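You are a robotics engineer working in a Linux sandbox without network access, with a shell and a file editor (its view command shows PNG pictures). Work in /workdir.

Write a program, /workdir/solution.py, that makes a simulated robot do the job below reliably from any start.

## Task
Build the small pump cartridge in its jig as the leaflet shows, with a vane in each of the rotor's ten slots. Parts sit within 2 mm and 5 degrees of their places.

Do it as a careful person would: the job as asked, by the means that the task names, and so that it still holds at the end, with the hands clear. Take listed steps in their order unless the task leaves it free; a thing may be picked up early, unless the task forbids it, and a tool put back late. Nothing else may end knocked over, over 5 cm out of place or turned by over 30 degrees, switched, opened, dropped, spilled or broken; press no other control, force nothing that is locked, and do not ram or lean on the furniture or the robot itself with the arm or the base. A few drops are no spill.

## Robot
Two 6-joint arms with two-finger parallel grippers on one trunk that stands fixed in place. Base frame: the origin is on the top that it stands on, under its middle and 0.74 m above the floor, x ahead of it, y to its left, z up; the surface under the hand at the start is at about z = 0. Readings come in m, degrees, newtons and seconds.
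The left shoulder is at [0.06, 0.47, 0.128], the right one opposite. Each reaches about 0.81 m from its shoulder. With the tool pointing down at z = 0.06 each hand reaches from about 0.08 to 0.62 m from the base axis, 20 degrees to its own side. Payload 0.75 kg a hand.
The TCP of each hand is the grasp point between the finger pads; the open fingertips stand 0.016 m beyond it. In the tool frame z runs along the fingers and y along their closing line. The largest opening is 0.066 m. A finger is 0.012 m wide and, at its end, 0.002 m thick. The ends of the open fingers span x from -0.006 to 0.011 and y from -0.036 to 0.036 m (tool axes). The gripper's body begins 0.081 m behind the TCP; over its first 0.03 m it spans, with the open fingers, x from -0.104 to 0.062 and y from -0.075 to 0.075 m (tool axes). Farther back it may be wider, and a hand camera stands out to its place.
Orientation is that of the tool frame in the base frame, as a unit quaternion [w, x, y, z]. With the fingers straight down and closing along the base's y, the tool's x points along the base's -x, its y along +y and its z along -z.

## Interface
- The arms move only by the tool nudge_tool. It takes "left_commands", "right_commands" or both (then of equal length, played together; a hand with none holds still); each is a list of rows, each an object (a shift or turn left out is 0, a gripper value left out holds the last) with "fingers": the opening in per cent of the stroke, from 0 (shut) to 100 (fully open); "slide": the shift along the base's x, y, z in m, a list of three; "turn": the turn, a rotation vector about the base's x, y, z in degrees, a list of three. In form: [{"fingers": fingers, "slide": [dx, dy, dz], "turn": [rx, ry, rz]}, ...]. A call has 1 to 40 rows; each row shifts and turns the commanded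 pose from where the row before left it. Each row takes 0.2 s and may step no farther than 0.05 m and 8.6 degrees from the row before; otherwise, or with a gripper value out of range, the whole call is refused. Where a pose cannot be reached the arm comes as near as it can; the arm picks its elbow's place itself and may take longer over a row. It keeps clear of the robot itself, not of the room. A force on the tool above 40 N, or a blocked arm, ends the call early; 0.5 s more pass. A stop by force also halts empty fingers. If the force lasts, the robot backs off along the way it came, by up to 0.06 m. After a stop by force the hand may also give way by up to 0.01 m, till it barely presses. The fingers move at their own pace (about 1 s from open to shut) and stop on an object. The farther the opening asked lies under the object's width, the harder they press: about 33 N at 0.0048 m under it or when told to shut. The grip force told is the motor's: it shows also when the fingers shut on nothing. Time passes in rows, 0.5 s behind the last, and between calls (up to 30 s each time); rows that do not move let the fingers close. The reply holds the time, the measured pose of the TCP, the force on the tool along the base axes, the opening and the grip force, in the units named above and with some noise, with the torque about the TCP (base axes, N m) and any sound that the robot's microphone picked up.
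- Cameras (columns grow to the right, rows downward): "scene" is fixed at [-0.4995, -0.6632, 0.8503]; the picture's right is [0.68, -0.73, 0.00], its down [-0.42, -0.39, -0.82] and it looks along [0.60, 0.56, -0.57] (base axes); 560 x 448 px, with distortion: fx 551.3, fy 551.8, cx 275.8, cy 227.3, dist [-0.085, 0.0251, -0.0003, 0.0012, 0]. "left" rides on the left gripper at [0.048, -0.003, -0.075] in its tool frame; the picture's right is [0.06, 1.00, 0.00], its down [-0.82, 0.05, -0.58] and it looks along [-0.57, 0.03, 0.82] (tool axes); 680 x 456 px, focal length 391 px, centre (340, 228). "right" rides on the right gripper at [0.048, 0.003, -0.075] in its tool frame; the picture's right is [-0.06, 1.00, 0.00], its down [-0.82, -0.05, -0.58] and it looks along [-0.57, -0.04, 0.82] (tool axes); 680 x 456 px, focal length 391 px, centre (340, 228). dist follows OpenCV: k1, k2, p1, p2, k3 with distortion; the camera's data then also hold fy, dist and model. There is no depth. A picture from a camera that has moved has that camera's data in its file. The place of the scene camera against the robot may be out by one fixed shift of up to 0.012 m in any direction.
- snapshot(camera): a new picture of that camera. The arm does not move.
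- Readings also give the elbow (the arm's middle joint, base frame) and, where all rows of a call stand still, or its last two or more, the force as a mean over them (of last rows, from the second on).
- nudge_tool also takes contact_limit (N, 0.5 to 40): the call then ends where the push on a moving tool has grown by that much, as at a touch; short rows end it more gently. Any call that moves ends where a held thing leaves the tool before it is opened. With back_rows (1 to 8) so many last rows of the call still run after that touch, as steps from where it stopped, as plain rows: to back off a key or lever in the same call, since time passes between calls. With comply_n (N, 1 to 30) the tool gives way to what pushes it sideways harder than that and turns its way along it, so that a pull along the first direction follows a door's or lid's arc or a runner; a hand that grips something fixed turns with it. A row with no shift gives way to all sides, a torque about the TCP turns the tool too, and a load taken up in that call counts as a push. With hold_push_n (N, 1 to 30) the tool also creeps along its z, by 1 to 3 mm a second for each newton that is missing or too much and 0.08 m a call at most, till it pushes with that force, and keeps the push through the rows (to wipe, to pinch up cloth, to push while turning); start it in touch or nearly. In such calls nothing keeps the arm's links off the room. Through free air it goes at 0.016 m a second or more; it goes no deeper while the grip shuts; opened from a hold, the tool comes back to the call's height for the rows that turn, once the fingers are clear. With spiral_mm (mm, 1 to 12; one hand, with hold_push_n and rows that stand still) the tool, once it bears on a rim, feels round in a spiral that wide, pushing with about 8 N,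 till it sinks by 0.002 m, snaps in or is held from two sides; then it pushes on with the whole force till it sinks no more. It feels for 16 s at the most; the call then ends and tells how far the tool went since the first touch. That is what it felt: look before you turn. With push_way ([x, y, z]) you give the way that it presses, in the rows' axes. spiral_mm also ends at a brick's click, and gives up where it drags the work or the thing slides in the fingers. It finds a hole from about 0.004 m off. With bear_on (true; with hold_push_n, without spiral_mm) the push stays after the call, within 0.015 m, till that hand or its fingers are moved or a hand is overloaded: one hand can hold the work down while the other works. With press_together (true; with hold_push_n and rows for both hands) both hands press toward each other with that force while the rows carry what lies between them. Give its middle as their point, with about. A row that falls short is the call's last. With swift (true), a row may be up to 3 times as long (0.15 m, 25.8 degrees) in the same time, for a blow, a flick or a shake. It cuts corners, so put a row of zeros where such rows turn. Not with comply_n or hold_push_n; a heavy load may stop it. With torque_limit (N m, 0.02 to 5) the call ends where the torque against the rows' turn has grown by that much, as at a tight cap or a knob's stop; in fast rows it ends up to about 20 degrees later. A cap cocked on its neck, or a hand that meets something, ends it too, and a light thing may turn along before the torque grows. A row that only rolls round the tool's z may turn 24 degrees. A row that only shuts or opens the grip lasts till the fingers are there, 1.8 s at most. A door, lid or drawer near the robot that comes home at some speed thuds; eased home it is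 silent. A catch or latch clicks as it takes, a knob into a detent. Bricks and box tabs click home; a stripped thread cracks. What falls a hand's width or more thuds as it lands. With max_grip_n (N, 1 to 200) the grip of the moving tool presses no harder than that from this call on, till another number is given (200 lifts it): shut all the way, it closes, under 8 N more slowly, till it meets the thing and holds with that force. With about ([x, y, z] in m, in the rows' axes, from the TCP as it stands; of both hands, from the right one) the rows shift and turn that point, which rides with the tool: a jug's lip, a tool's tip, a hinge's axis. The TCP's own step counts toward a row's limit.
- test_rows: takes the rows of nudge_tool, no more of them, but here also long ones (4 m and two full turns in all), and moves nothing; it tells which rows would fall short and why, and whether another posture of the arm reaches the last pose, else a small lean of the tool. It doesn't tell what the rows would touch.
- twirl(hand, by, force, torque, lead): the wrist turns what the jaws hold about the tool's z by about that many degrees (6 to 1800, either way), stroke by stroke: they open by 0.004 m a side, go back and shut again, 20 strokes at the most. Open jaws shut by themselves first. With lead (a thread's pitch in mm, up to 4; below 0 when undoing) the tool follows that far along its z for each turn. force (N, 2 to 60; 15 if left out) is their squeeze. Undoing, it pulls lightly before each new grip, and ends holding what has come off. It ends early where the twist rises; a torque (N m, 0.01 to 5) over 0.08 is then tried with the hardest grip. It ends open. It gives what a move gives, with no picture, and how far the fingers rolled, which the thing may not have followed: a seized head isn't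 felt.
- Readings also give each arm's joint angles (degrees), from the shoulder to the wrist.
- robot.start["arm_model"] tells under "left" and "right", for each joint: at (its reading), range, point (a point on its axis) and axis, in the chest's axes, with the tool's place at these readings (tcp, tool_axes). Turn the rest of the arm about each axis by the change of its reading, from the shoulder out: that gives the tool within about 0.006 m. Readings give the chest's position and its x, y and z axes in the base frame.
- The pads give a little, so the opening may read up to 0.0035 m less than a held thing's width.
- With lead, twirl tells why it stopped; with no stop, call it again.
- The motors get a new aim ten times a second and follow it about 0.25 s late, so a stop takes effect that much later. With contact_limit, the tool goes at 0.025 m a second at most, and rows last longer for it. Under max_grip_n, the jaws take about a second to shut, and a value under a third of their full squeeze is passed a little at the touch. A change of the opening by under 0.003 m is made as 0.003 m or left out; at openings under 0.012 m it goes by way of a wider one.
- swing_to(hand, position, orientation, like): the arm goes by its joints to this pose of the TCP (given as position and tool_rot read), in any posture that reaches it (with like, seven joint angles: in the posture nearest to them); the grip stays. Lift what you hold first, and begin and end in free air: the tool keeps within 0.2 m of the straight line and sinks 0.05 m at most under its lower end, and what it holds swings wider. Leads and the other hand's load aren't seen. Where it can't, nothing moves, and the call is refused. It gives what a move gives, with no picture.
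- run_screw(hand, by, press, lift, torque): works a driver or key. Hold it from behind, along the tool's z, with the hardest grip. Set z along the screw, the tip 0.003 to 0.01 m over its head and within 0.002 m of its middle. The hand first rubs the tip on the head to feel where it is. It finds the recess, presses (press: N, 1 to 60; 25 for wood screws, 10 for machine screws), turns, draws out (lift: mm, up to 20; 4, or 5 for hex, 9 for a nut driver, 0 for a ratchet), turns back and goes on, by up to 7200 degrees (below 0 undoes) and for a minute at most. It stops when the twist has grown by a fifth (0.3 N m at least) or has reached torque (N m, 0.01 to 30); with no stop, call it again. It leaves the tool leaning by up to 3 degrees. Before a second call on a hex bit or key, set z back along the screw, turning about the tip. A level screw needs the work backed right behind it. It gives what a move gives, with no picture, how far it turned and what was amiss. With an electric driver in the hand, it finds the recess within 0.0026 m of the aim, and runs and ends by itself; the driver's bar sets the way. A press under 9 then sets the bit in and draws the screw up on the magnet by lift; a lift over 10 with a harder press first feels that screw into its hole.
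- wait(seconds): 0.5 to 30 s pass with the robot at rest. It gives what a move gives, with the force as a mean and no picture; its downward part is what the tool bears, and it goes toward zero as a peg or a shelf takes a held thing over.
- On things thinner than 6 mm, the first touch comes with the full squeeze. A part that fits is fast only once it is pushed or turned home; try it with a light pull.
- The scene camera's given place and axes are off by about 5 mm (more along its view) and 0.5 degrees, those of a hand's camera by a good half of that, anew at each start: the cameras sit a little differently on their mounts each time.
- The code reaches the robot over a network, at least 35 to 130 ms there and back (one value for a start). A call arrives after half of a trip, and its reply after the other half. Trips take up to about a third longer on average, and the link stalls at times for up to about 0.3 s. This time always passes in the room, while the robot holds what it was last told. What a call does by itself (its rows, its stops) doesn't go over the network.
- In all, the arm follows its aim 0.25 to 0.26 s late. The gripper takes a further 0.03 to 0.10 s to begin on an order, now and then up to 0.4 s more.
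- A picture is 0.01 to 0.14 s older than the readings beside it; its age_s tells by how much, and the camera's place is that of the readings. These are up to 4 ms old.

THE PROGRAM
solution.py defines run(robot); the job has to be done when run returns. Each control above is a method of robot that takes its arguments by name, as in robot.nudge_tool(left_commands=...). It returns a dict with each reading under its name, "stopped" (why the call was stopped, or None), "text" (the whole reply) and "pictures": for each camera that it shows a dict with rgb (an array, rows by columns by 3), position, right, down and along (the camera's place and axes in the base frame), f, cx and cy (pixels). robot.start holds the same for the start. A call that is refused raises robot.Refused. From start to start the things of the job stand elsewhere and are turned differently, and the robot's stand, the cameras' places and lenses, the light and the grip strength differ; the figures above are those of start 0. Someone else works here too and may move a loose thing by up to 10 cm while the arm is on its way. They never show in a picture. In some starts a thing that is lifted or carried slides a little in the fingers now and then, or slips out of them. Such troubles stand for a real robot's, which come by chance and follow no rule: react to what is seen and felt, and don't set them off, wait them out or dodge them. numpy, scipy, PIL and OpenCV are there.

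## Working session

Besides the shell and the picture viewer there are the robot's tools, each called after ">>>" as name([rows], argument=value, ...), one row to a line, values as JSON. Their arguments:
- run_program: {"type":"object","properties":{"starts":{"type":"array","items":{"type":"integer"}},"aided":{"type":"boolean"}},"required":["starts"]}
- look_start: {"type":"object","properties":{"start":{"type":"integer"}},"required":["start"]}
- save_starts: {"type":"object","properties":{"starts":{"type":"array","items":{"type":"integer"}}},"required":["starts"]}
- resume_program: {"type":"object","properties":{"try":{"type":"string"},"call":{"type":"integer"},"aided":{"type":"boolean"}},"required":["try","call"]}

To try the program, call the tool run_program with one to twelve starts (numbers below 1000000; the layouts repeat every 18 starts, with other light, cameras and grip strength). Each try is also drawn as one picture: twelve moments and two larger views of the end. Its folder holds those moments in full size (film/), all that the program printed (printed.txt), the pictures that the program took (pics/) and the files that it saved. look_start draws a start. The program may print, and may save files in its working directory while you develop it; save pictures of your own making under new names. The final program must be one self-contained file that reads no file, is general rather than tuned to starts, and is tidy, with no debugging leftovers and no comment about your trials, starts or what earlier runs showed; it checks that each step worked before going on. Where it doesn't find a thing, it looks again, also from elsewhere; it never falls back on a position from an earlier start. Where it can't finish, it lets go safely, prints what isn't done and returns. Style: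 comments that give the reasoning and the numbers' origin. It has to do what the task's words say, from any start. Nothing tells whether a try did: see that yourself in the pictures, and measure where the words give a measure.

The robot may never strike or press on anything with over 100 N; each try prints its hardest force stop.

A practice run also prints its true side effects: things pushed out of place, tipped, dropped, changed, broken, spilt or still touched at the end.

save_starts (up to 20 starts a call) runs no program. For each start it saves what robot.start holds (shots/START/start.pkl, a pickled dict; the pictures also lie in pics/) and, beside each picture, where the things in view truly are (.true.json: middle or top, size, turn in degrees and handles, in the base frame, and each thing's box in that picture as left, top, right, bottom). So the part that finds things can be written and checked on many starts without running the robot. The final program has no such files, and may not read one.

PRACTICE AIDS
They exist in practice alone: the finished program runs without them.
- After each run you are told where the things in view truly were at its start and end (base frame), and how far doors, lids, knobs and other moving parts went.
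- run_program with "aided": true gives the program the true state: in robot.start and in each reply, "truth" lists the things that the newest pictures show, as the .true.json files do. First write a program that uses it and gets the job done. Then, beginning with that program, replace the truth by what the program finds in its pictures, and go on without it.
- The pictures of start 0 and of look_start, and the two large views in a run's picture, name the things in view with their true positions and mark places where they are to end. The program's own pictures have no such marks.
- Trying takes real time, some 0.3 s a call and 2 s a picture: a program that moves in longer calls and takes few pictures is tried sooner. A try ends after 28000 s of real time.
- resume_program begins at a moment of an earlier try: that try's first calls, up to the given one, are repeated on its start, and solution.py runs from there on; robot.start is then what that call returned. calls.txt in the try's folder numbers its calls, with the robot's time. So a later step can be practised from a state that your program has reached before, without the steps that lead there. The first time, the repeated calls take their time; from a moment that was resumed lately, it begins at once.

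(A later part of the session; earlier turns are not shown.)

View /workdir/pics/m1.png

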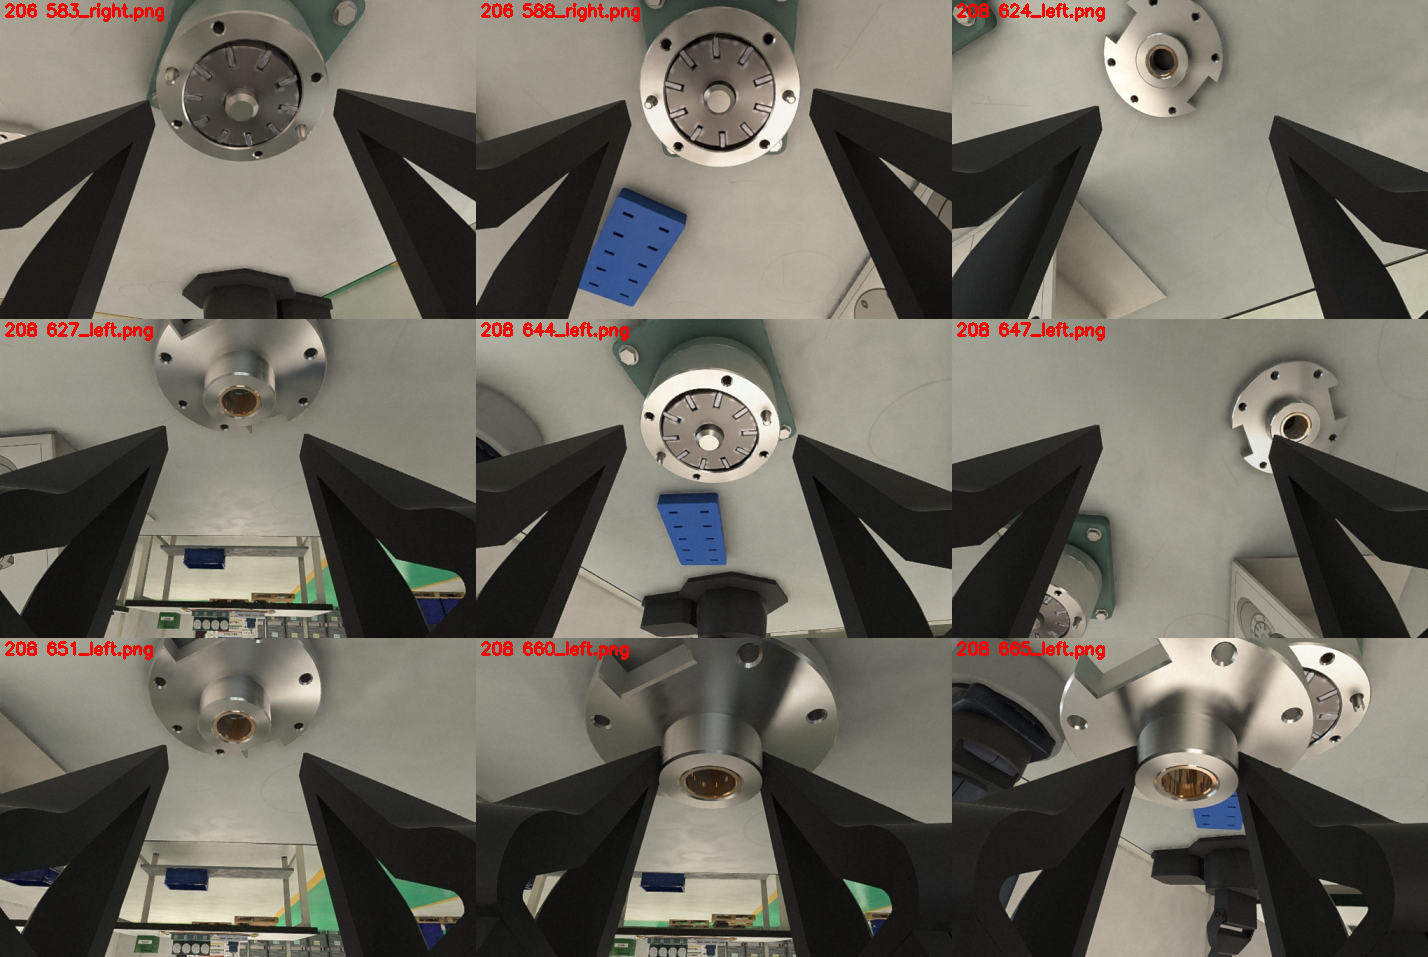

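>>> run_program(starts=[214,215,216,217,218,219,220,221,222,223,224,225])

```text
start 214: the program ran to its end; ended at 1306 s after 750 calls; force stops 0; side effects: none; picture: runs/054_start214/film.png
truly, at the start (base frame, m): slotted rotor middle [0.309, 0.013, 0.017], turned 10.0 degrees; small cam ring middle [0.293, 0.378, 0.017], turned -160.0 degrees; inlet cover middle [0.26, 0.134, 0.014], turned -101.0 degrees; small vane middle [0.054, -0.092, 0.021], turned 6.0 degrees; small vane middle [0.057, -0.122, 0.021], turned 6.0 degrees; small vane middle [0.06, -0.152, 0.021], turned 6.0 degrees; small vane middle [0.063, -0.182, 0.021], turned 6.0 degrees; small vane middle [0.067, -0.211, 0.021], turned 6.0 degrees; small vane middle [0.092, -0.088, 0.021], turned 6.0 degrees; small vane middle [0.095, -0.118, 0.021], turned 6.0 degrees; small vane middle [0.098, -0.148, 0.021], turned 6.0 degrees; small vane middle [0.101, -0.178, 0.021], turned 6.0 degrees; small vane middle [0.104, -0.207, 0.021], turned 6.0 degrees; lid middle [0.52, 0.56, 0.153], turned -80.0 degrees; penetrating oil can middle [0.52, 0.56, 0.081], turned -80.0 degrees; box of nitrile gloves middle [0.52, -0.53, 0.033], turned -98.0 degrees
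truly, at the end (base frame, m): small cam ring middle [0.17, 0.0, 0.049], turned 90.0 degrees; inlet cover middle [0.17, 0.0, 0.08], turned -90.0 degrees; lid middle [0.52, 0.56, 0.153], turned -80.0 degrees; penetrating oil can middle [0.52, 0.56, 0.081], turned -80.0 degrees; box of nitrile gloves middle [0.52, -0.53, 0.033], turned -98.0 degrees; vane block middle [0.079, -0.154, 0.008], turned -83.0 degrees; leaflet middle [0.484, -0.061, 0.133], turned -90.0 degrees
The cover: it slipped out of the fingers.
The pump cartridge is built.

start 215: the program ran to its end; ended at 993 s after 586 calls; force stops 0; side effects: none; picture: runs/054_start215/film.png
truly, at the start (base frame, m): slotted rotor middle [0.197, 0.288, 0.017], turned 168.0 degrees; small cam ring middle [0.127, 0.077, 0.017], turned 71.0 degrees; inlet cover middle [0.368, 0.197, 0.014], turned -119.0 degrees; small vane middle [0.174, -0.081, 0.021], turned 12.0 degrees; small vane middle [0.181, -0.11, 0.021], turned 12.0 degrees; small vane middle [0.187, -0.139, 0.021], turned 12.0 degrees; small vane middle [0.193, -0.169, 0.021], turned 12.0 degrees; small vane middle [0.199, -0.198, 0.021], turned 12.0 degrees; small vane middle [0.212, -0.073, 0.021], turned 12.0 degrees; small vane middle [0.218, -0.102, 0.021], turned 12.0 degrees; small vane middle [0.224, -0.132, 0.021], turned 12.0 degrees; small vane middle [0.23, -0.161, 0.021], turned 12.0 degrees; small vane middle [0.236, -0.19, 0.021], turned 12.0 degrees; outlet plate middle [0.27, 0.05, 0.041], turned -90.0 degrees; leaflet middle [0.551, -0.022, 0.133], turned -87.0 degrees; vane block middle [0.205, -0.136, 0.008], turned -78.0 degrees
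truly, at the end (base frame, m): small cam ring middle [0.27, 0.05, 0.049], turned 91.0 degrees; inlet cover middle [0.27, 0.05, 0.08], turned -90.0 degrees; vane block middle [0.207, -0.138, 0.008], turned -78.0 degrees; outlet plate middle [0.27, 0.05, 0.041], turned -89.0 degrees; box of nitrile gloves middle [0.62, -0.48, 0.033], turned -98.0 degrees; lid middle [0.62, 0.61, 0.153], turned -80.0 degrees
The cover: it slipped out of the fingers.
The pump cartridge is built.

start 216: the program ran to its end; ended at 1029 s after 581 calls; force stops 0; side effects: none; picture: runs/054_start216/film.png
truly, at the start (base frame, m): slotted rotor middle [0.333, 0.179, 0.017], turned 109.0 degrees; small cam ring middle [0.122, 0.123, 0.017], turned 135.0 degrees; inlet cover middle [0.39, 0.047, 0.014], turned 22.0 degrees; small vane middle [0.156, -0.067, 0.021], turned 19.0 degrees; small vane middle [0.166, -0.096, 0.021], turned 19.0 degrees; small vane middle [0.175, -0.124, 0.021], turned 19.0 degrees; small vane middle [0.185, -0.152, 0.021], turned 19.0 degrees; small vane middle [0.195, -0.181, 0.021], turned 19.0 degrees; small vane middle [0.192, -0.055, 0.021], turned 19.0 degrees; small vane middle [0.201, -0.083, 0.021], turned 19.0 degrees; small vane middle [0.211, -0.112, 0.021], turned 19.0 degrees; small vane middle [0.221, -0.14, 0.021], turned 19.0 degrees; small vane middle [0.231, -0.168, 0.021], turned 19.0 degrees; outlet plate middle [0.27, 0.05, 0.041], turned -90.0 degrees; leaflet middle [0.573, 0.087, 0.133], turned -91.0 degrees; vane block middle [0.193, -0.118, 0.008], turned -71.0 degrees
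truly, at the end (base frame, m): small cam ring middle [0.27, 0.05, 0.049], turned -89.0 degrees; inlet cover middle [0.27, 0.05, 0.08], turned -89.0 degrees; vane block middle [0.196, -0.115, 0.008], turned -72.0 degrees; outlet plate middle [0.27, 0.05, 0.041], turned -89.0 degrees; box of nitrile gloves middle [0.62, -0.48, 0.033], turned -98.0 degrees; lid middle [0.62, 0.61, 0.153], turned -80.0 degrees
The pump cartridge is built.

start 217: the program ran to its end; ended at 944 s after 525 calls; force stops 0; side effects: none; picture: runs/054_start217/film.png
truly, at the start (base frame, m): slotted rotor middle [0.461, 0.345, 0.017], turned -161.0 degrees; small cam ring middle [0.206, 0.384, 0.017], turned 45.0 degrees; inlet cover middle [0.397, 0.178, 0.014], turned 62.0 degrees; small vane middle [0.114, 0.05, 0.021], turned -4.0 degrees; small vane middle [0.112, 0.02, 0.021], turned -4.0 degrees; small vane middle [0.11, -0.01, 0.021], turned -4.0 degrees; small vane middle [0.108, -0.04, 0.021], turned -4.0 degrees; small vane middle [0.105, -0.07, 0.021], turned -4.0 degrees; small vane middle [0.152, 0.047, 0.021], turned -4.0 degrees; small vane middle [0.15, 0.017, 0.021], turned -4.0 degrees; small vane middle [0.148, -0.013, 0.021], turned -4.0 degrees; small vane middle [0.146, -0.043, 0.021], turned -4.0 degrees; small vane middle [0.143, -0.073, 0.021], turned -4.0 degrees; outlet plate middle [0.27, 0.05, 0.041], turned -90.0 degrees; leaflet middle [0.605, -0.026, 0.133], turned -91.0 degrees; vane block middle [0.129, -0.011, 0.008], turned -94.0 degrees
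truly, at the end (base frame, m): small cam ring middle [0.27, 0.05, 0.049], turned 90.0 degrees; inlet cover middle [0.27, 0.05, 0.08], turned -90.0 degrees; outlet plate middle [0.27, 0.05, 0.041], turned -90.0 degrees; box of nitrile gloves middle [0.62, -0.48, 0.033], turned -98.0 degrees; lid middle [0.62, 0.61, 0.153], turned -80.0 degrees
The pump cartridge is built.

start 218: the program ran to its end; ended at 1082 s after 629 calls; force stops 0; side effects: none; picture: runs/054_start218/film.png
truly, at the start (base frame, m): slotted rotor middle [0.063, 0.178, 0.017], turned 92.0 degrees; small cam ring middle [0.438, 0.478, 0.017], turned 107.0 degrees; inlet cover middle [0.279, 0.34, 0.014], turned -89.0 degrees; small vane middle [0.29, 0.046, 0.021], turned -1.0 degrees; small vane middle [0.289, 0.016, 0.021], turned -1.0 degrees; small vane middle [0.289, -0.014, 0.021], turned -1.0 degrees; small vane middle [0.288, -0.044, 0.021], turned -1.0 degrees; small vane middle [0.287, -0.074, 0.021], turned -1.0 degrees; small vane middle [0.328, 0.045, 0.021], turned -1.0 degrees; small vane middle [0.327, 0.015, 0.021], turned -1.0 degrees; small vane middle [0.327, -0.015, 0.021], turned -1.0 degrees; small vane middle [0.326, -0.045, 0.021], turned -1.0 degrees; small vane middle [0.325, -0.075, 0.021], turned -1.0 degrees; vane block middle [0.308, -0.015, 0.008], turned -91.0 degrees; outlet plate middle [0.27, 0.15, 0.041], turned -90.0 degrees; leaflet middle [0.525, 0.127, 0.133], turned -105.0 degrees
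truly, at the end (base frame, m): small cam ring middle [0.27, 0.15, 0.049], turned 90.0 degrees; inlet cover middle [0.27, 0.15, 0.08], turned -90.0 degrees; outlet plate middle [0.27, 0.15, 0.041], turned -90.0 degrees; leaflet middle [0.525, 0.127, 0.133], turned -105.0 degrees; box of nitrile gloves middle [0.62, -0.38, 0.033], turned -98.0 degrees; vane block middle [0.309, -0.009, 0.008], turned -91.0 degrees
The pump cartridge is built.

start 219: the program ran to its end; ended at 859 s after 520 calls; force stops 0; side effects: none; picture: runs/054_start219/film.png
truly, at the start (base frame, m): slotted rotor middle [0.201, 0.313, 0.017], turned 138.0 degrees; small cam ring middle [0.318, 0.413, 0.017], turned 97.0 degrees; inlet cover middle [0.349, 0.208, 0.014], turned 50.0 degrees; small vane middle [0.102, 0.045, 0.021], turned 21.0 degrees; small vane middle [0.113, 0.017, 0.021], turned 21.0 degrees; small vane middle [0.124, -0.011, 0.021], turned 21.0 degrees; small vane middle [0.135, -0.039, 0.021], turned 21.0 degrees; small vane middle [0.146, -0.067, 0.021], turned 21.0 degrees; small vane middle [0.138, 0.059, 0.021], turned 21.0 degrees; small vane middle [0.149, 0.031, 0.021], turned 21.0 degrees; small vane middle [0.16, 0.003, 0.021], turned 21.0 degrees; small vane middle [0.17, -0.025, 0.021], turned 21.0 degrees; small vane middle [0.181, -0.053, 0.021], turned 21.0 degrees; box of nitrile gloves middle [0.57, -0.38, 0.033], turned -98.0 degrees; outlet plate middle [0.22, 0.15, 0.041], turned -90.0 degrees; lid middle [0.57, 0.71, 0.153], turned -80.0 degrees
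truly, at the end (base frame, m): small cam ring middle [0.22, 0.15, 0.049], turned 90.0 degrees; inlet cover middle [0.22, 0.15, 0.08], turned 90.0 degrees; outlet plate middle [0.22, 0.15, 0.041], turned -90.0 degrees; box of nitrile gloves middle [0.57, -0.38, 0.033], turned -98.0 degrees; leaflet middle [0.544, 0.085, 0.133], turned -93.0 degrees
The pump cartridge is built.

start 220: the program ran to its end; ended at 1059 s after 624 calls; force stops 0; side effects: none; picture: runs/054_start220/film.png
truly, at the start (base frame, m): slotted rotor middle [0.412, -0.072, 0.017], turned -142.0 degrees; small cam ring middle [0.237, 0.174, 0.017], turned 100.0 degrees; inlet cover middle [0.396, 0.193, 0.014], turned -159.0 degrees; small vane middle [0.153, -0.16, 0.021], turned 28.0 degrees; small vane middle [0.167, -0.186, 0.021], turned 28.0 degrees; small vane middle [0.181, -0.213, 0.021], turned 28.0 degrees; small vane middle [0.195, -0.239, 0.021], turned 28.0 degrees; small vane middle [0.209, -0.266, 0.021], turned 28.0 degrees; small vane middle [0.187, -0.142, 0.021], turned 28.0 degrees; small vane middle [0.201, -0.168, 0.021], turned 28.0 degrees; small vane middle [0.215, -0.195, 0.021], turned 28.0 degrees; small vane middle [0.229, -0.221, 0.021], turned 28.0 degrees; small vane middle [0.243, -0.248, 0.021], turned 28.0 degrees; lid middle [0.62, 0.56, 0.153], turned -80.0 degrees; penetrating oil can middle [0.62, 0.56, 0.081], turned -80.0 degrees; box of nitrile gloves middle [0.62, -0.53, 0.033], turned -98.0 degrees
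truly, at the end (base frame, m): small cam ring middle [0.27, 0.0, 0.049], turned -90.0 degrees; inlet cover middle [0.27, 0.0, 0.08], turned 90.0 degrees; vane block middle [0.199, -0.203, 0.008], turned -62.0 degrees; lid middle [0.62, 0.56, 0.153], turned -80.0 degrees; box of nitrile gloves middle [0.62, -0.53, 0.033], turned -98.0 degrees; penetrating oil can middle [0.62, 0.56, 0.081], turned -80.0 degrees; outlet plate middle [0.27, 0.0, 0.041], turned -90.0 degrees
The rotor: it slipped out of the fingers.
The pump cartridge is built.

start 221: the program ran to its end; ended at 982 s after 600 calls; force stops 0; side effects: none; picture: runs/054_start221/film.png
truly, at the start (base frame, m): slotted rotor middle [0.04, 0.198, 0.017], turned -147.0 degrees; small cam ring middle [0.302, 0.461, 0.017], turned -63.0 degrees; inlet cover middle [0.293, 0.291, 0.014], turned 155.0 degrees; small vane middle [0.263, -0.073, 0.021], turned 23.0 degrees; small vane middle [0.275, -0.101, 0.021], turned 23.0 degrees; small vane middle [0.286, -0.128, 0.021], turned 23.0 degrees; outlet plate middle [0.27, 0.15, 0.041], turned -90.0 degrees; leaflet middle [0.535, 0.079, 0.133], turned -71.0 degrees; vane block middle [0.245, -0.08, 0.008], turned -67.0 degrees
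truly, at the end (base frame, m): small cam ring middle [0.27, 0.149, 0.049], turned -90.0 degrees; inlet cover middle [0.27, 0.15, 0.08], turned 90.0 degrees; outlet plate middle [0.27, 0.15, 0.041], turned -90.0 degrees; vane block middle [0.244, -0.081, 0.008], turned -68.0 degrees; box of nitrile gloves middle [0.62, -0.38, 0.033], turned -98.0 degrees; leaflet middle [0.535, 0.079, 0.133], turned -71.0 degrees
The pump cartridge is built.

start 222: the program ran to its end; ended at 921 s after 565 calls; force stops 0; side effects: none; picture: runs/054_start222/film.png
truly, at the start (base frame, m): slotted rotor middle [0.291, 0.164, 0.017], turned -179.0 degrees; small cam ring middle [0.256, 0.321, 0.017], turned -69.0 degrees; inlet cover middle [0.421, 0.179, 0.014], turned 174.0 degrees; small vane middle [0.171, -0.055, 0.021], turned -38.0 degrees; small vane middle [0.152, -0.078, 0.021], turned -38.0 degrees; small vane middle [0.134, -0.102, 0.021], turned -38.0 degrees; small vane middle [0.115, -0.125, 0.021], turned -38.0 degrees; small vane middle [0.096, -0.149, 0.021], turned -38.0 degrees; small vane middle [0.201, -0.078, 0.021], turned -38.0 degrees; small vane middle [0.182, -0.102, 0.021], turned -38.0 degrees; small vane middle [0.163, -0.125, 0.021], turned -38.0 degrees; small vane middle [0.145, -0.149, 0.021], turned -38.0 degrees; small vane middle [0.126, -0.172, 0.021], turned -38.0 degrees; outlet plate middle [0.27, 0.05, 0.041], turned -90.0 degrees; vane block middle [0.148, -0.114, 0.008], turned -128.0 degrees; leaflet middle [0.604, -0.055, 0.133], turned -91.0 degrees
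truly, at the end (base frame, m): small cam ring middle [0.27, 0.05, 0.049], turned -91.0 degrees; inlet cover middle [0.27, 0.05, 0.08], turned 89.0 degrees; vane block middle [0.154, -0.107, 0.008], turned -129.0 degrees; outlet plate middle [0.27, 0.05, 0.041], turned -91.0 degrees; box of nitrile gloves middle [0.62, -0.48, 0.033], turned -98.0 degrees; lid middle [0.62, 0.61, 0.153], turned -80.0 degrees
The pump cartridge is built.

start 223: the program ran to its end; ended at 951 s after 573 calls; force stops 0; side effects: none; picture: runs/054_start223/film.png
truly, at the start (base frame, m): slotted rotor middle [0.146, 0.233, 0.017], turned 161.0 degrees; small cam ring middle [0.365, 0.338, 0.017], turned 65.0 degrees; inlet cover middle [0.388, 0.067, 0.014], turned 162.0 degrees; small vane middle [0.147, 0.102, 0.021], turned -25.0 degrees; small vane middle [0.135, 0.075, 0.021], turned -25.0 degrees; small vane middle [0.122, 0.047, 0.021], turned -25.0 degrees; small vane middle [0.11, 0.02, 0.021], turned -25.0 degrees; small vane middle [0.097, -0.007, 0.021], turned -25.0 degrees; small vane middle [0.182, 0.086, 0.021], turned -25.0 degrees; small vane middle [0.17, 0.059, 0.021], turned -25.0 degrees; small vane middle [0.157, 0.032, 0.021], turned -25.0 degrees; small vane middle [0.144, 0.004, 0.021], turned -25.0 degrees; small vane middle [0.132, -0.023, 0.021], turned -25.0 degrees; box of nitrile gloves middle [0.62, -0.38, 0.033], turned -98.0 degrees; outlet plate middle [0.27, 0.15, 0.041], turned -90.0 degrees; leaflet middle [0.56, 0.144, 0.133], turned -90.0 degrees
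truly, at the end (base frame, m): small cam ring middle [0.27, 0.15, 0.049], turned 90.0 degrees; inlet cover middle [0.27, 0.15, 0.08], turned -90.0 degrees; outlet plate middle [0.27, 0.15, 0.041], turned -90.0 degrees; leaflet middle [0.56, 0.144, 0.133], turned -90.0 degrees; box of nitrile gloves middle [0.62, -0.38, 0.033], turned -98.0 degrees
The pump cartridge is built.

start 224: the program ran to its end; ended at 955 s after 575 calls; force stops 0; side effects: none; picture: runs/054_start224/film.png
truly, at the start (base frame, m): slotted rotor middle [0.301, 0.16, 0.017], turned -8.0 degrees; small cam ring middle [0.135, 0.329, 0.017], turned -84.0 degrees; inlet cover middle [0.41, 0.244, 0.014], turned -157.0 degrees; outlet plate middle [0.27, 0.05, 0.041], turned -90.0 degrees; leaflet middle [0.534, -0.099, 0.133], turned -103.0 degrees; box of nitrile gloves middle [0.62, -0.48, 0.033], turned -98.0 degrees; vane block middle [0.16, -0.137, 0.008], turned -122.0 degrees
truly, at the end (base frame, m): small cam ring middle [0.27, 0.05, 0.049], turned 90.0 degrees; inlet cover middle [0.27, 0.05, 0.08], turned 90.0 degrees; vane block middle [0.165, -0.131, 0.008], turned -123.0 degrees; outlet plate middle [0.27, 0.05, 0.041], turned -90.0 degrees; box of nitrile gloves middle [0.62, -0.48, 0.033], turned -98.0 degrees; leaflet middle [0.534, -0.099, 0.133], turned -103.0 degrees; lid middle [0.62, 0.61, 0.153], turned -80.0 degrees
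The ring: the fingers do not get down beside it.
The pump cartridge is built.

start 225: the program ran to its end; ended at 1845 s after 986 calls; force stops 2, the hardest at 43 N; side effects: none; picture: runs/054_start225/film.png
truly, at the start (base frame, m): slotted rotor middle [0.401, 0.178, 0.017], turned 77.0 degrees; small cam ring middle [0.341, 0.398, 0.017], turned -104.0 degrees; inlet cover middle [0.102, 0.22, 0.014], turned -139.0 degrees; small vane middle [0.217, -0.042, 0.021], turned 21.0 degrees; small vane middle [0.228, -0.07, 0.021], turned 21.0 degrees; small vane middle [0.239, -0.098, 0.021], turned 21.0 degrees; small vane middle [0.25, -0.126, 0.021], turned 21.0 degrees; small vane middle [0.261, -0.154, 0.021], turned 21.0 degrees; small vane middle [0.252, -0.028, 0.021], turned 21.0 degrees; small vane middle [0.263, -0.056, 0.021], turned 21.0 degrees; small vane middle [0.274, -0.084, 0.021], turned 21.0 degrees; small vane middle [0.285, -0.112, 0.021], turned 21.0 degrees; small vane middle [0.296, -0.14, 0.021], turned 21.0 degrees; outlet plate middle [0.27, 0.15, 0.041], turned -90.0 degrees; vane block middle [0.257, -0.091, 0.008], turned -69.0 degrees; leaflet middle [0.599, 0.046, 0.133], turned -88.0 degrees
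truly, at the end (base frame, m): slotted rotor middle [0.27, 0.15, 0.049], turned -149.0 degrees; small cam ring middle [0.27, 0.149, 0.049], turned -90.0 degrees; inlet cover middle [0.045, 0.232, 0.014], turned -140.0 degrees; outlet plate middle [0.27, 0.15, 0.041], turned -90.0 degrees; vane block middle [0.258, -0.084, 0.008], turned -73.0 degrees; box of nitrile gloves middle [0.62, -0.38, 0.033], turned -98.0 degrees
The vanes: it slipped out of the fingers.
The vanes: stopped in row 6 (right hand): the force on the tool passed its limit at 40 N (the readings are from after the stop); the commanded pose is now the measured one.
The vanes: stopped in row 12 (right hand): the force on the tool passed its limit at 43 N (the readings are from after the stop); the commanded pose is now the measured one.
The vanes: the fingers shut to 0.0 mm instead of 9.6 mm.
The vanes: it does not lie as it was laid.
Not done: the vanes, the cover, setting the plate square, as 1 of the slots could not be filled.
```

```bash
cd /workdir; ls runs/054_start225/pics | grep png | sed 's/.png//' | tr '\n' ' '; echo; grep -n -i 'stop\|left the' runs/054_start225/calls.txt | cut -c1-160 | head; sed -n 1,3p runs/054_start225/calls.txt; cat dev/show.py
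```

```text
000_left 000_right 000_scene 007_left 011_left 015_left 019_left 022_left 026_left 030_left 033_left 041_right 048_left 053_left 057_left 062_left 066_left 070_left 076_left 086_left 093_left 099_left 1000_left 1003_left 1006_left 1009_left 1012_left 1015_left 1019_left 1022_left 1025_left 1028_left 1031_left 1034_left 1037_left 1040_left 1043_left 1046_left 105_left 114_left 117_left 121_left 132_left 137_left 141_left 149_left 158_left 161_left 166_left 174_right 177_right 180_right 184_right 187_right 190_right 193_right 197_right 200_right 214_right 223_right 234_right 253_right 258_right 278_right 281_right 285_right 288_right 291_right 296_right 309_right 313_right 316_right 320_right 325_right 342_right 345_right 348_right 351_right 356_right 363_left 378_left 396_left 405_left 408_left 411_left 414_left 419_left 423_left 438_left 458_left 461_left 467_left 470_left 473_left 476_left 481_left 484_left 488_left 494_right 497_right 501_right 518_right 537_right 541_right 559_right 577_right 581_right 596_right 617_right 622_right 640_right 656_right 660_right 676_right 697_right 701_right 718_right 738_right 742_right 756_right 777_right 781_right 796_right 807_right 810_right 813_right 816_right 819_right 822_right 836_right 853_right 856_right 859_right 862_right 865_right 868_right 871_right 874_right 877_right 880_right 883_right 887_right 891_right 894_right 897_right 900_right 903_right 906_right 910_right 913_right 916_right 919_right 922_right 925_right 928_right 931_right 936_right 942_left 945_left 948_left 952_left 955_left 959_left 962_left 965_left 968_left 972_left 976_left 979_left 982_left 985_left 988_left 991_left 994_left 997_left 
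1 0.9 s nudge_tool
2 3.9 s nudge_tool
3 4.8 s nudge_tool
"""show.py cols scale [box] run:n,n,n run:n ... (n with r suffix: raw)"""
from lib import *
cols=int(sys.argv[1]);sc=float(sys.argv[2]);ims=[];box=(0,0,680,456)
for a in sys.argv[3:]:
    if ':' not in a: box=tuple(map(int,a.split(',')));continue
    run,ns=a.split(':')
    for n in ns.split(','):
        raw=n.endswith('r');n=int(n.rstrip('r'));v=view(run,n);F=[] if raw else fits(run,n)
        im=overlay(v,[f[3] if len(f)>3 else f[:2] for f in F],sc,box);cv2.putText(im,str(n),(4,16),0,.55,(255,0,255),2);ims.append(im)
mont(ims,cols,'/workdir/pics/m1.png')
```

View /workdir/runs/054_start225/film.png

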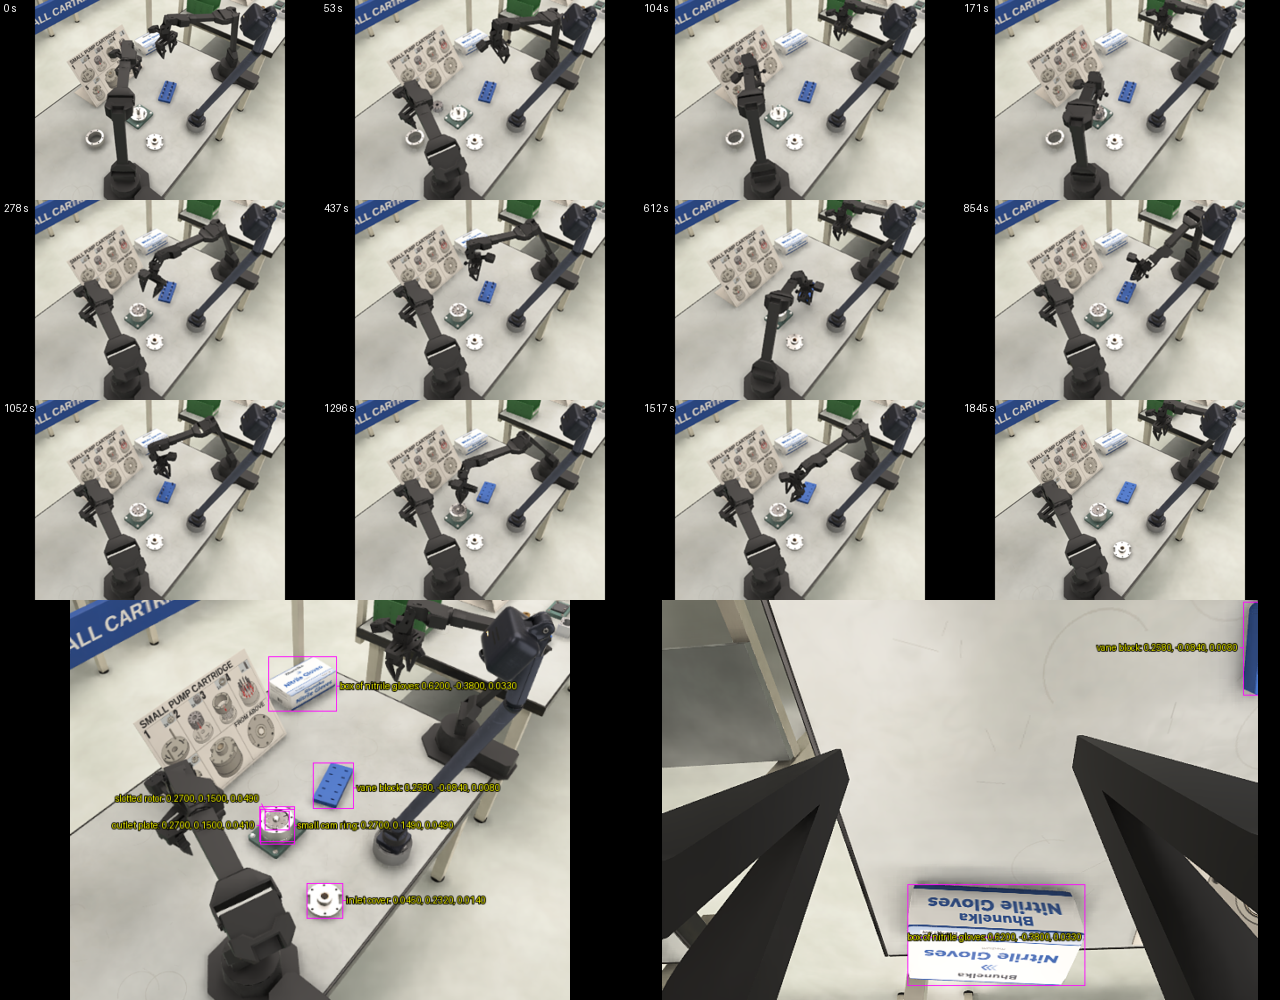

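```bash
cd /workdir; cat > dev/pm.py <<'E'
"""pm.py folder cols scale n,n,n : montage of a try's own pictures"""
import sys,cv2,glob,numpy as np
d,cols,sc=sys.argv[1],int(sys.argv[2]),float(sys.argv[3]);t=[]
for n in sys.argv[4].split(','):
    f=glob.glob(f'/workdir/runs/{d}/pics/{int(n):03d}_*.png')[0]
    im=cv2.imread(f)
    if len(sys.argv)>5:
        a,b,c,e=map(int,sys.argv[5].split(','));im=im[b:e,a:c]
    im=cv2.resize(im,None,fx=sc,fy=sc,interpolation=cv2.INTER_AREA if sc<1 else cv2.INTER_CUBIC);cv2.putText(im,f.split('/')[-1][:-4],(4,16),0,0.5,(0,0,255),2);t.append(im)
while len(t)%cols:t.append(0*t[0])
cv2.imwrite('/workdir/pics/m1.png',np.vstack([np.hstack(t[i:i+cols]) for i in range(0,len(t),cols)]))
E
python3 dev/pm.py 054_start225 4 0.55 253,258,278,281,285,288,291,296,309,313,316,320,325,342,345,348,351,356,363,378
```

```text
(no output)
```

View /workdir/pics/m1.png

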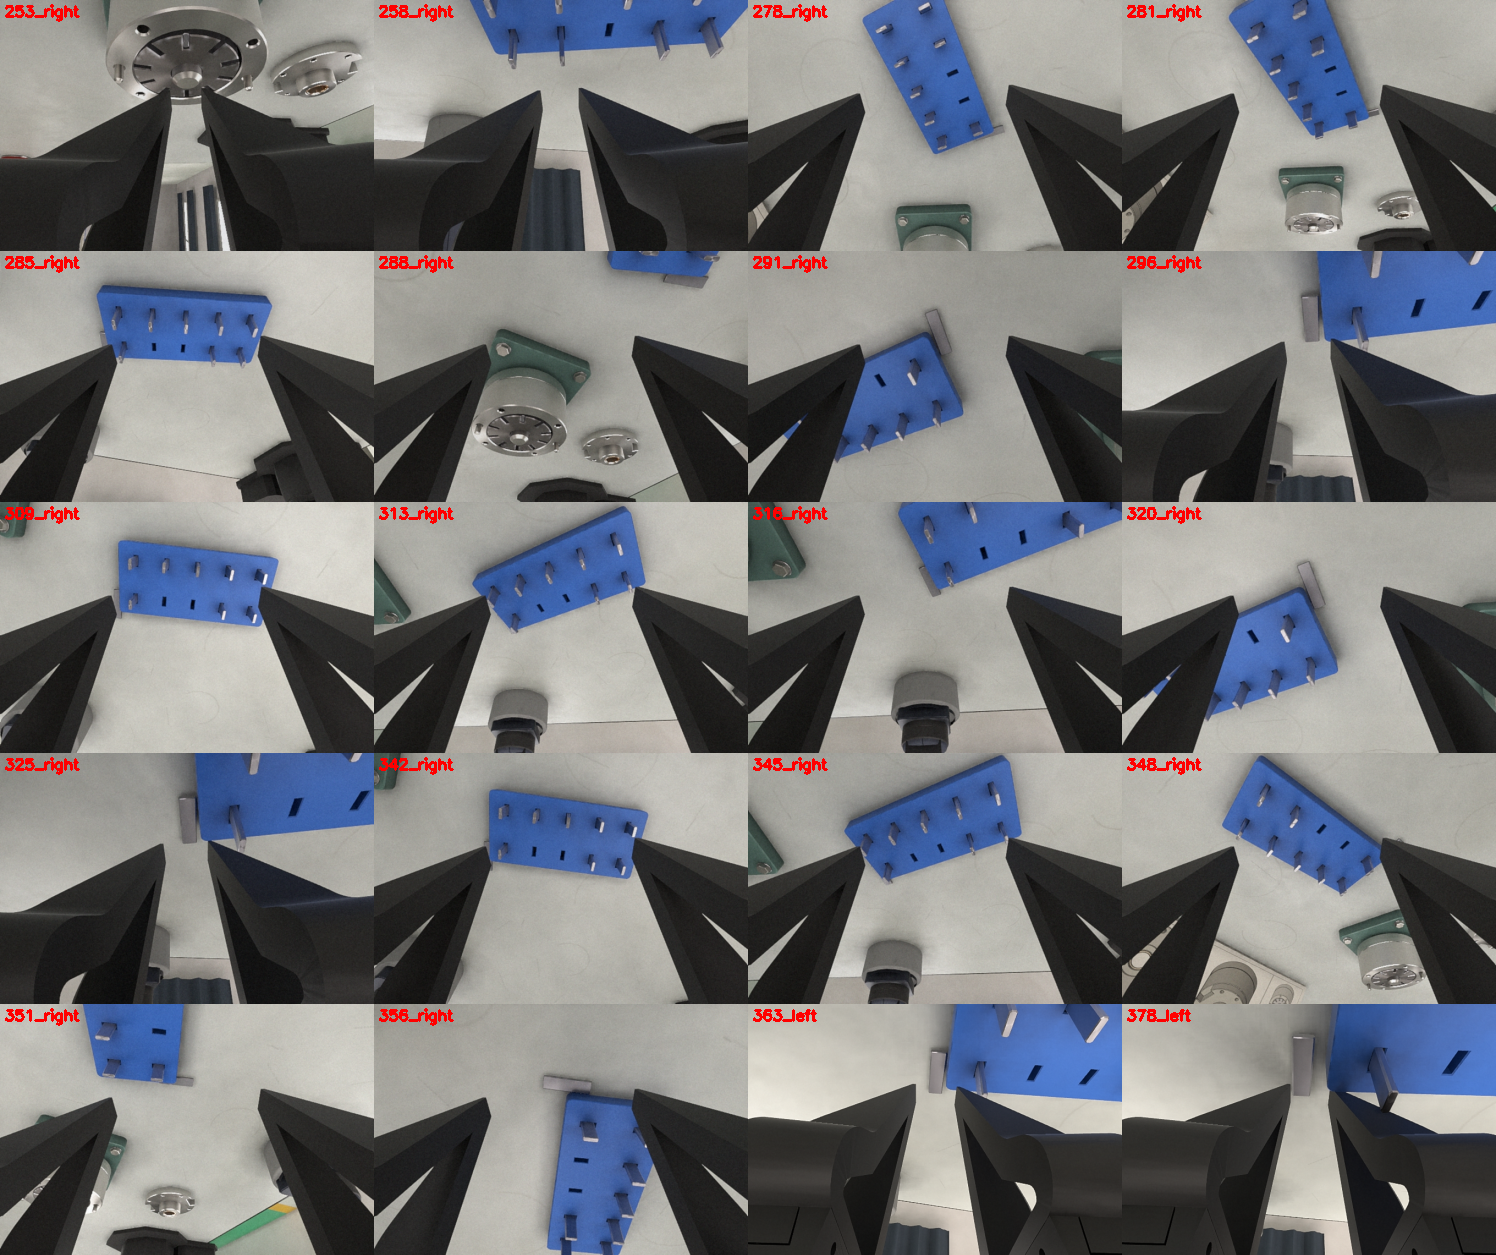

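```bash
cd /workdir; python3 dev/pm.py 054_start225 4 0.5 396,405,408,411,414,419,423,438,458,461,467,470,473,476,481,484
```

```text
(no output)
```

View /workdir/pics/m1.png

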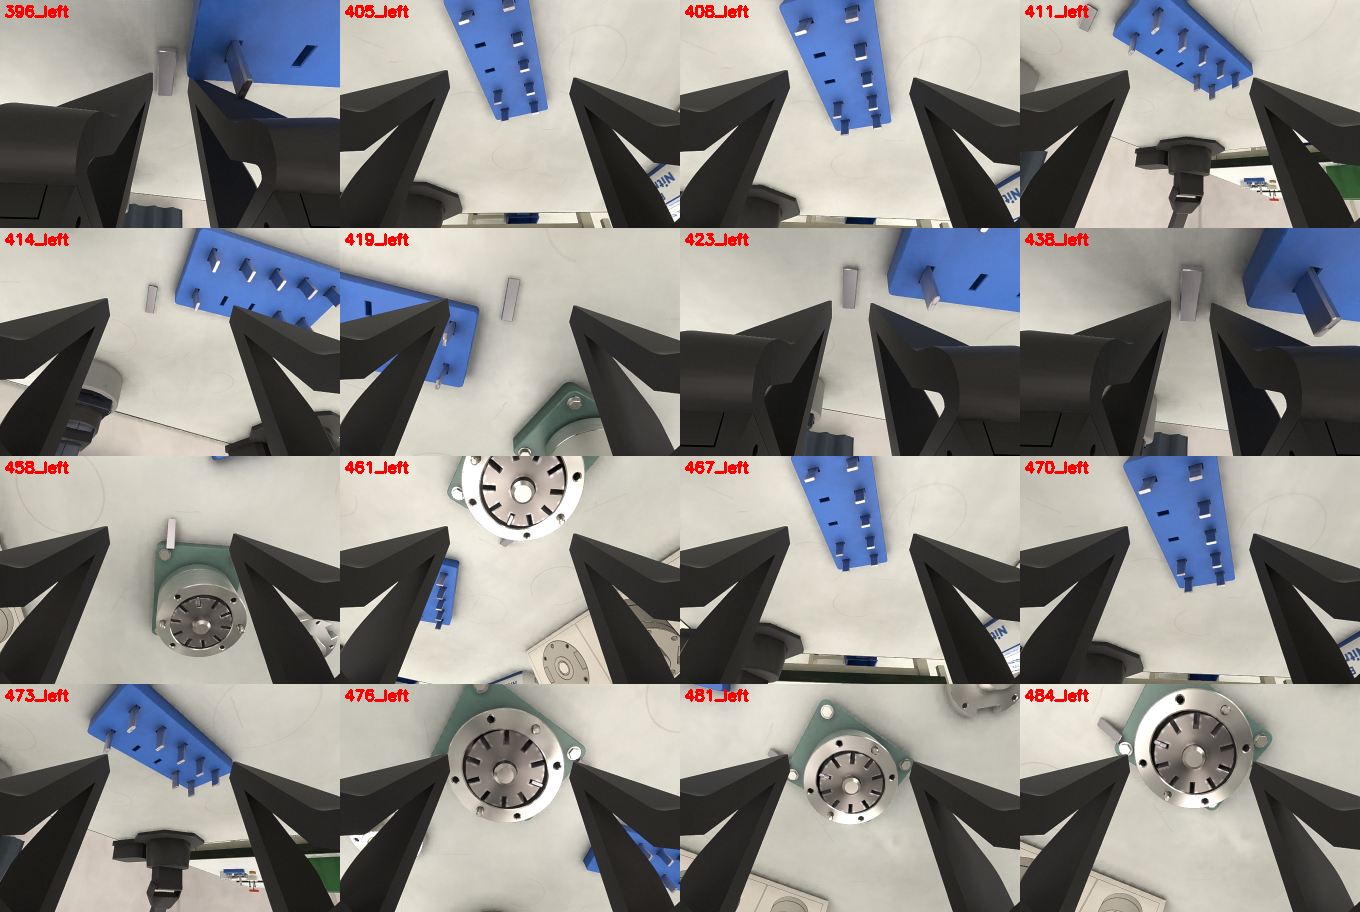

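```bash
cd /workdir; for d in runs/04[1-9]_* runs/05[1-4]_*; do cat $d/log.txt $d/printed.txt 2>/dev/null | grep -h 'it slipped\|^DROP' | sort -u | sed "s|^|$(basename $d) |" | cut -c1-110; done; ls dev/x*.py | tr '\n' ' '; for f in dev/x*.py; do echo "$f: $(head -3 $f | tr '\n' ' ' | cut -c1-140)"; done; cat dev/harness.py
```

```text
041_start127 The ring: it slipped out of the fingers.
042_start142 The ring: it slipped out of the fingers.
048_start161 The rotor: it slipped out of the fingers.
051_start184 The ring: it slipped out of the fingers.
053_start201 The ring: it slipped out of the fingers.
053_start207 The rotor: it slipped out of the fingers.
054_start214 The cover: it slipped out of the fingers.
054_start215 The cover: it slipped out of the fingers.
054_start220 The rotor: it slipped out of the fingers.
054_start225 The vanes: it slipped out of the fingers.
dev/x1.py dev/x10.py dev/x11.py dev/x12.py dev/x13.py dev/x14.py dev/x14h.py dev/x15.py dev/x2.py dev/x3.py dev/x4.py dev/x5.py dev/x6.py dev/x7.py dev/x8.py dev/x9.py dev/x1.py: def run(robot):     b=Bench(robot);best={}     for a in b.arms: print('mount',a.calibrate_mount(robot.start['pictures'][a.side]),a.mount[:3,
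dev/x10.py:  def run(robot):     b=Assembler(robot);a=b.arms[1];b.use(a) 
dev/x11.py: def radii(arm):     q=arm.angles;c=arm.chain;T=np.eye(4);pts=[]     for point, axis, change in zip(c.points, c.axes, q - c.home): 
dev/x12.py:  def run(robot):     """large parts only (no vanes)""" 
dev/x13.py: S=STARTNO def vanes(robot,b):     T=robot.snapshot(camera=b.active.side).get('truth',[]) 
dev/x14.py: S=137 def stroke(b,there,r0,r1,lean,facing,force,dwell=0,wiggle=0):     arm=b.active;slot=nearest(b,there) 
dev/x14h.py: def vane_radius(v,R,slot):     r=np.arange(18,38,.1)     P_=apply(R@level((0,0,0),slot),[[[x,y,34] for x in r] for y in (-.7,0,.7)]) 
dev/x15.py:  _play3=Arm.play def _aim_play(self,twists,opening=None,rest=1): 
dev/x2.py: import re def rows_to(a,b,n):     tw=twist_to(a,b);return [{'slide':(tw[:3]/n/1000).tolist(),'turn':(tw[3:]/n).tolist()}]*n 
dev/x3.py: def run(robot):     b=Builder(robot)     try: 
dev/x4.py:  def run(robot):     L,R=arms=[Arm(robot,'left'),Arm(robot,'right')] 
dev/x5.py:  def run(robot):     b=Builder(robot);L,R=b.arms;rng=np.random.default_rng(0);out={};log=[] 
dev/x6.py:  def run(robot):     b=Assembler(robot) 
dev/x7.py:  _bi,_fv,_sv=Assembler.build_in,Assembler.fit_vanes,Assembler.survey def _build_in(self,name): 
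dev/x8.py:  def run(robot):     side='left' if robot.start['left_grip_force']>10 else 'right' 
dev/x9.py:  def run(robot):     b=Assembler(robot) 

# ---- DEV HARNESS (not in the final program)
import pickle, time, traceback
np.set_printoptions(linewidth=200, suppress=True, precision=2)
import builtins
_LOG = open('log.txt', 'a', buffering=1)
def print(*a, file=None, **k): builtins.print(*a, file=file or _LOG, **k)
DEV = dict(n=0, calls=0, verbose=1)
_look = Arm.look
def _dev_look(self):
    v = _look(self); DEV['n'] += 1; v.n = DEV['n']; v.side = self.side
    pickle.dump(dict(jpg=cv2.imencode('.png', v.rgb.astype(np.uint8))[1], f=v.focal, tool=v.tool, mount=self.mount, opening=self.opening, side=self.side,
                     reading=self.reading, angles=self.angles, t=self.reply['time_s']), open('v%03d.pkl' % v.n, 'wb'))
    return v
Arm.look = _dev_look
FITS = []
def P(T): return '(%.1f %.1f %.1f y%.1f t%.1f)' % (*T[:3, 3], yaw_of(T), tilt_of(T))
def PT(T): return '(%.1f %.1f %.1f)' % tuple(T[:3, 3])
_depth = [0]
def _wrap(name):
    orig = getattr(View, name)
    def f(self, shape, *a, **k):
        _depth[0] += 1
        try: s = orig(self, shape, *a, **k)
        finally: _depth[0] -= 1
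        if not _depth[0]:
            n = getattr(self, 'n', 0); others = k.get('others', a[2] if name == 'fit' and len(a) > 2 else a[4] if name == 'find' and len(a) > 4 else ()); FITS.append((n, shape.name, s.pose, s.score, self.outline(shape, s.pose, others)[1].astype(np.float32)))
            pickle.dump(FITS, open('fits.pkl', 'wb'))
            if DEV['verbose']: print(' v%d %s %s %s sc %.2f n%d' % (n, name, shape.name, P(s.pose), s.score, s.seen))
        return s
    setattr(View, name, f)
_wrap('fit'); _wrap('find')
_note = Arm.note
MOVES = []
def _dev_note(self, reply):
    _note(self, reply); DEV['calls'] += 1
    with open('moves.txt', 'a') as f:
        print('%d t%.1f %s %s F%s w%.1f g%.0f %s' % (DEV['calls'], reply['time_s'], self.side[0], PT(self.pose), np.round(self.force), self.opening, reply[self.side + '_grip_force'], DEV.pop('sent', '')), file=f)
    extra = {k: v for k, v in reply.items() if 'sound' in k or 'heard' in k}
    if self.stopped or extra: print(' !! t%.1f' % reply['time_s'], self.side, self.stopped, extra, PT(self.pose))
Arm.note = _dev_note
_play = Arm.play
def _dev_play(self, twists, opening=None, rest=1):
    options=''
    DEV['sent'] = 'sent %d %s %s %s' % (len(twists), np.round(np.sum(twists, 0), 1) if len(twists) else '', '' if opening is None else 'op%.1f' % opening, options or '')
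    return _play(self, twists, opening, rest)
Arm.play = _dev_play
def save_state(b, name):
    d = dict(places=b.places, built={k: v[1] for k, v in b.built.items()}, stock=b.stock, empty=b.empty, active=b.active.side,
             arms=[dict(offsets=a.offsets, mount=a.mount, lead=a.lead, jig=a.jig, mount_known=a.mount_known) for a in b.arms])
    pickle.dump(d, open(name + '.pkl', 'wb')); print('STATE', name, 'time', b.active.reply['time_s'])
def load_state(b, path):
    d = pickle.load(open(path, 'rb')); S = {s.name: s for s in (ROTOR, FILLED_RING, COVER)}
    b.places, b.stock, b.empty = d["places"], d["stock"], d["empty"]; b.built = {k: (S[k], v) for k, v in d['built'].items()}
    for a, s in zip(b.arms, d['arms']):
        a.__dict__.update(s)
        if a.side == d['active']: b.active = a
def fix_start(robot, s):
    st = pickle.load(open('/workdir/shots/%d/start.pkl' % s, 'rb'))
    for k in st: robot.start.setdefault(k, st[k])
    robot.start['pictures'] = st['pictures']
# ---- injected drops
import random
DROP = dict(rate=None, left=0, rng=random.Random(), tag='')
_play2 = Arm.play
def truth(robot, word):
    for cam in ('scene',):
        for t in robot.snapshot(camera=cam).get('truth', []):
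            if word in t['name'] and (word != 'vane' or t['name'] == 'small vane' and (t['tilt'] > 8 or not 0.019 < t['centre'][2] < 0.023 and abs(t['centre'][2] - .049) > .002)):
                print('TRUTH', t['name'], np.array(t['centre']) * 1000, 'yaw', t['yaw'], 'tilt', t['tilt'])
def _drop_play(self, twists, opening=None, rest=1):
    if self.holding and opening is None and DROP['left'] > 0 and len(twists):
        t = DROP['rng'].expovariate(DROP['rate']) / 0.2
        if t < len(twists) + 5:
            n = min(int(t), len(twists)); DROP['left'] -= 1; w = self.opening
            _play2(self, list(twists[:n]), None, 0) if n else None
            print('DROP', DROP['tag'], PT(self.pose), 'jig', PT(self.jig))
            _play2(self, [], max(w + 4, 12.5), 3); p = self.reading
            if w > 11: _play2(self, [np.r_[0, 0, 6, 0, 0, 0]] * 3, None, 1)
            truth(self.robot, DROP['tag'])
            raise Slip('it slipped out of the fingers')
    return _play2(self, twists, opening, rest)
Arm.play = _drop_play
```

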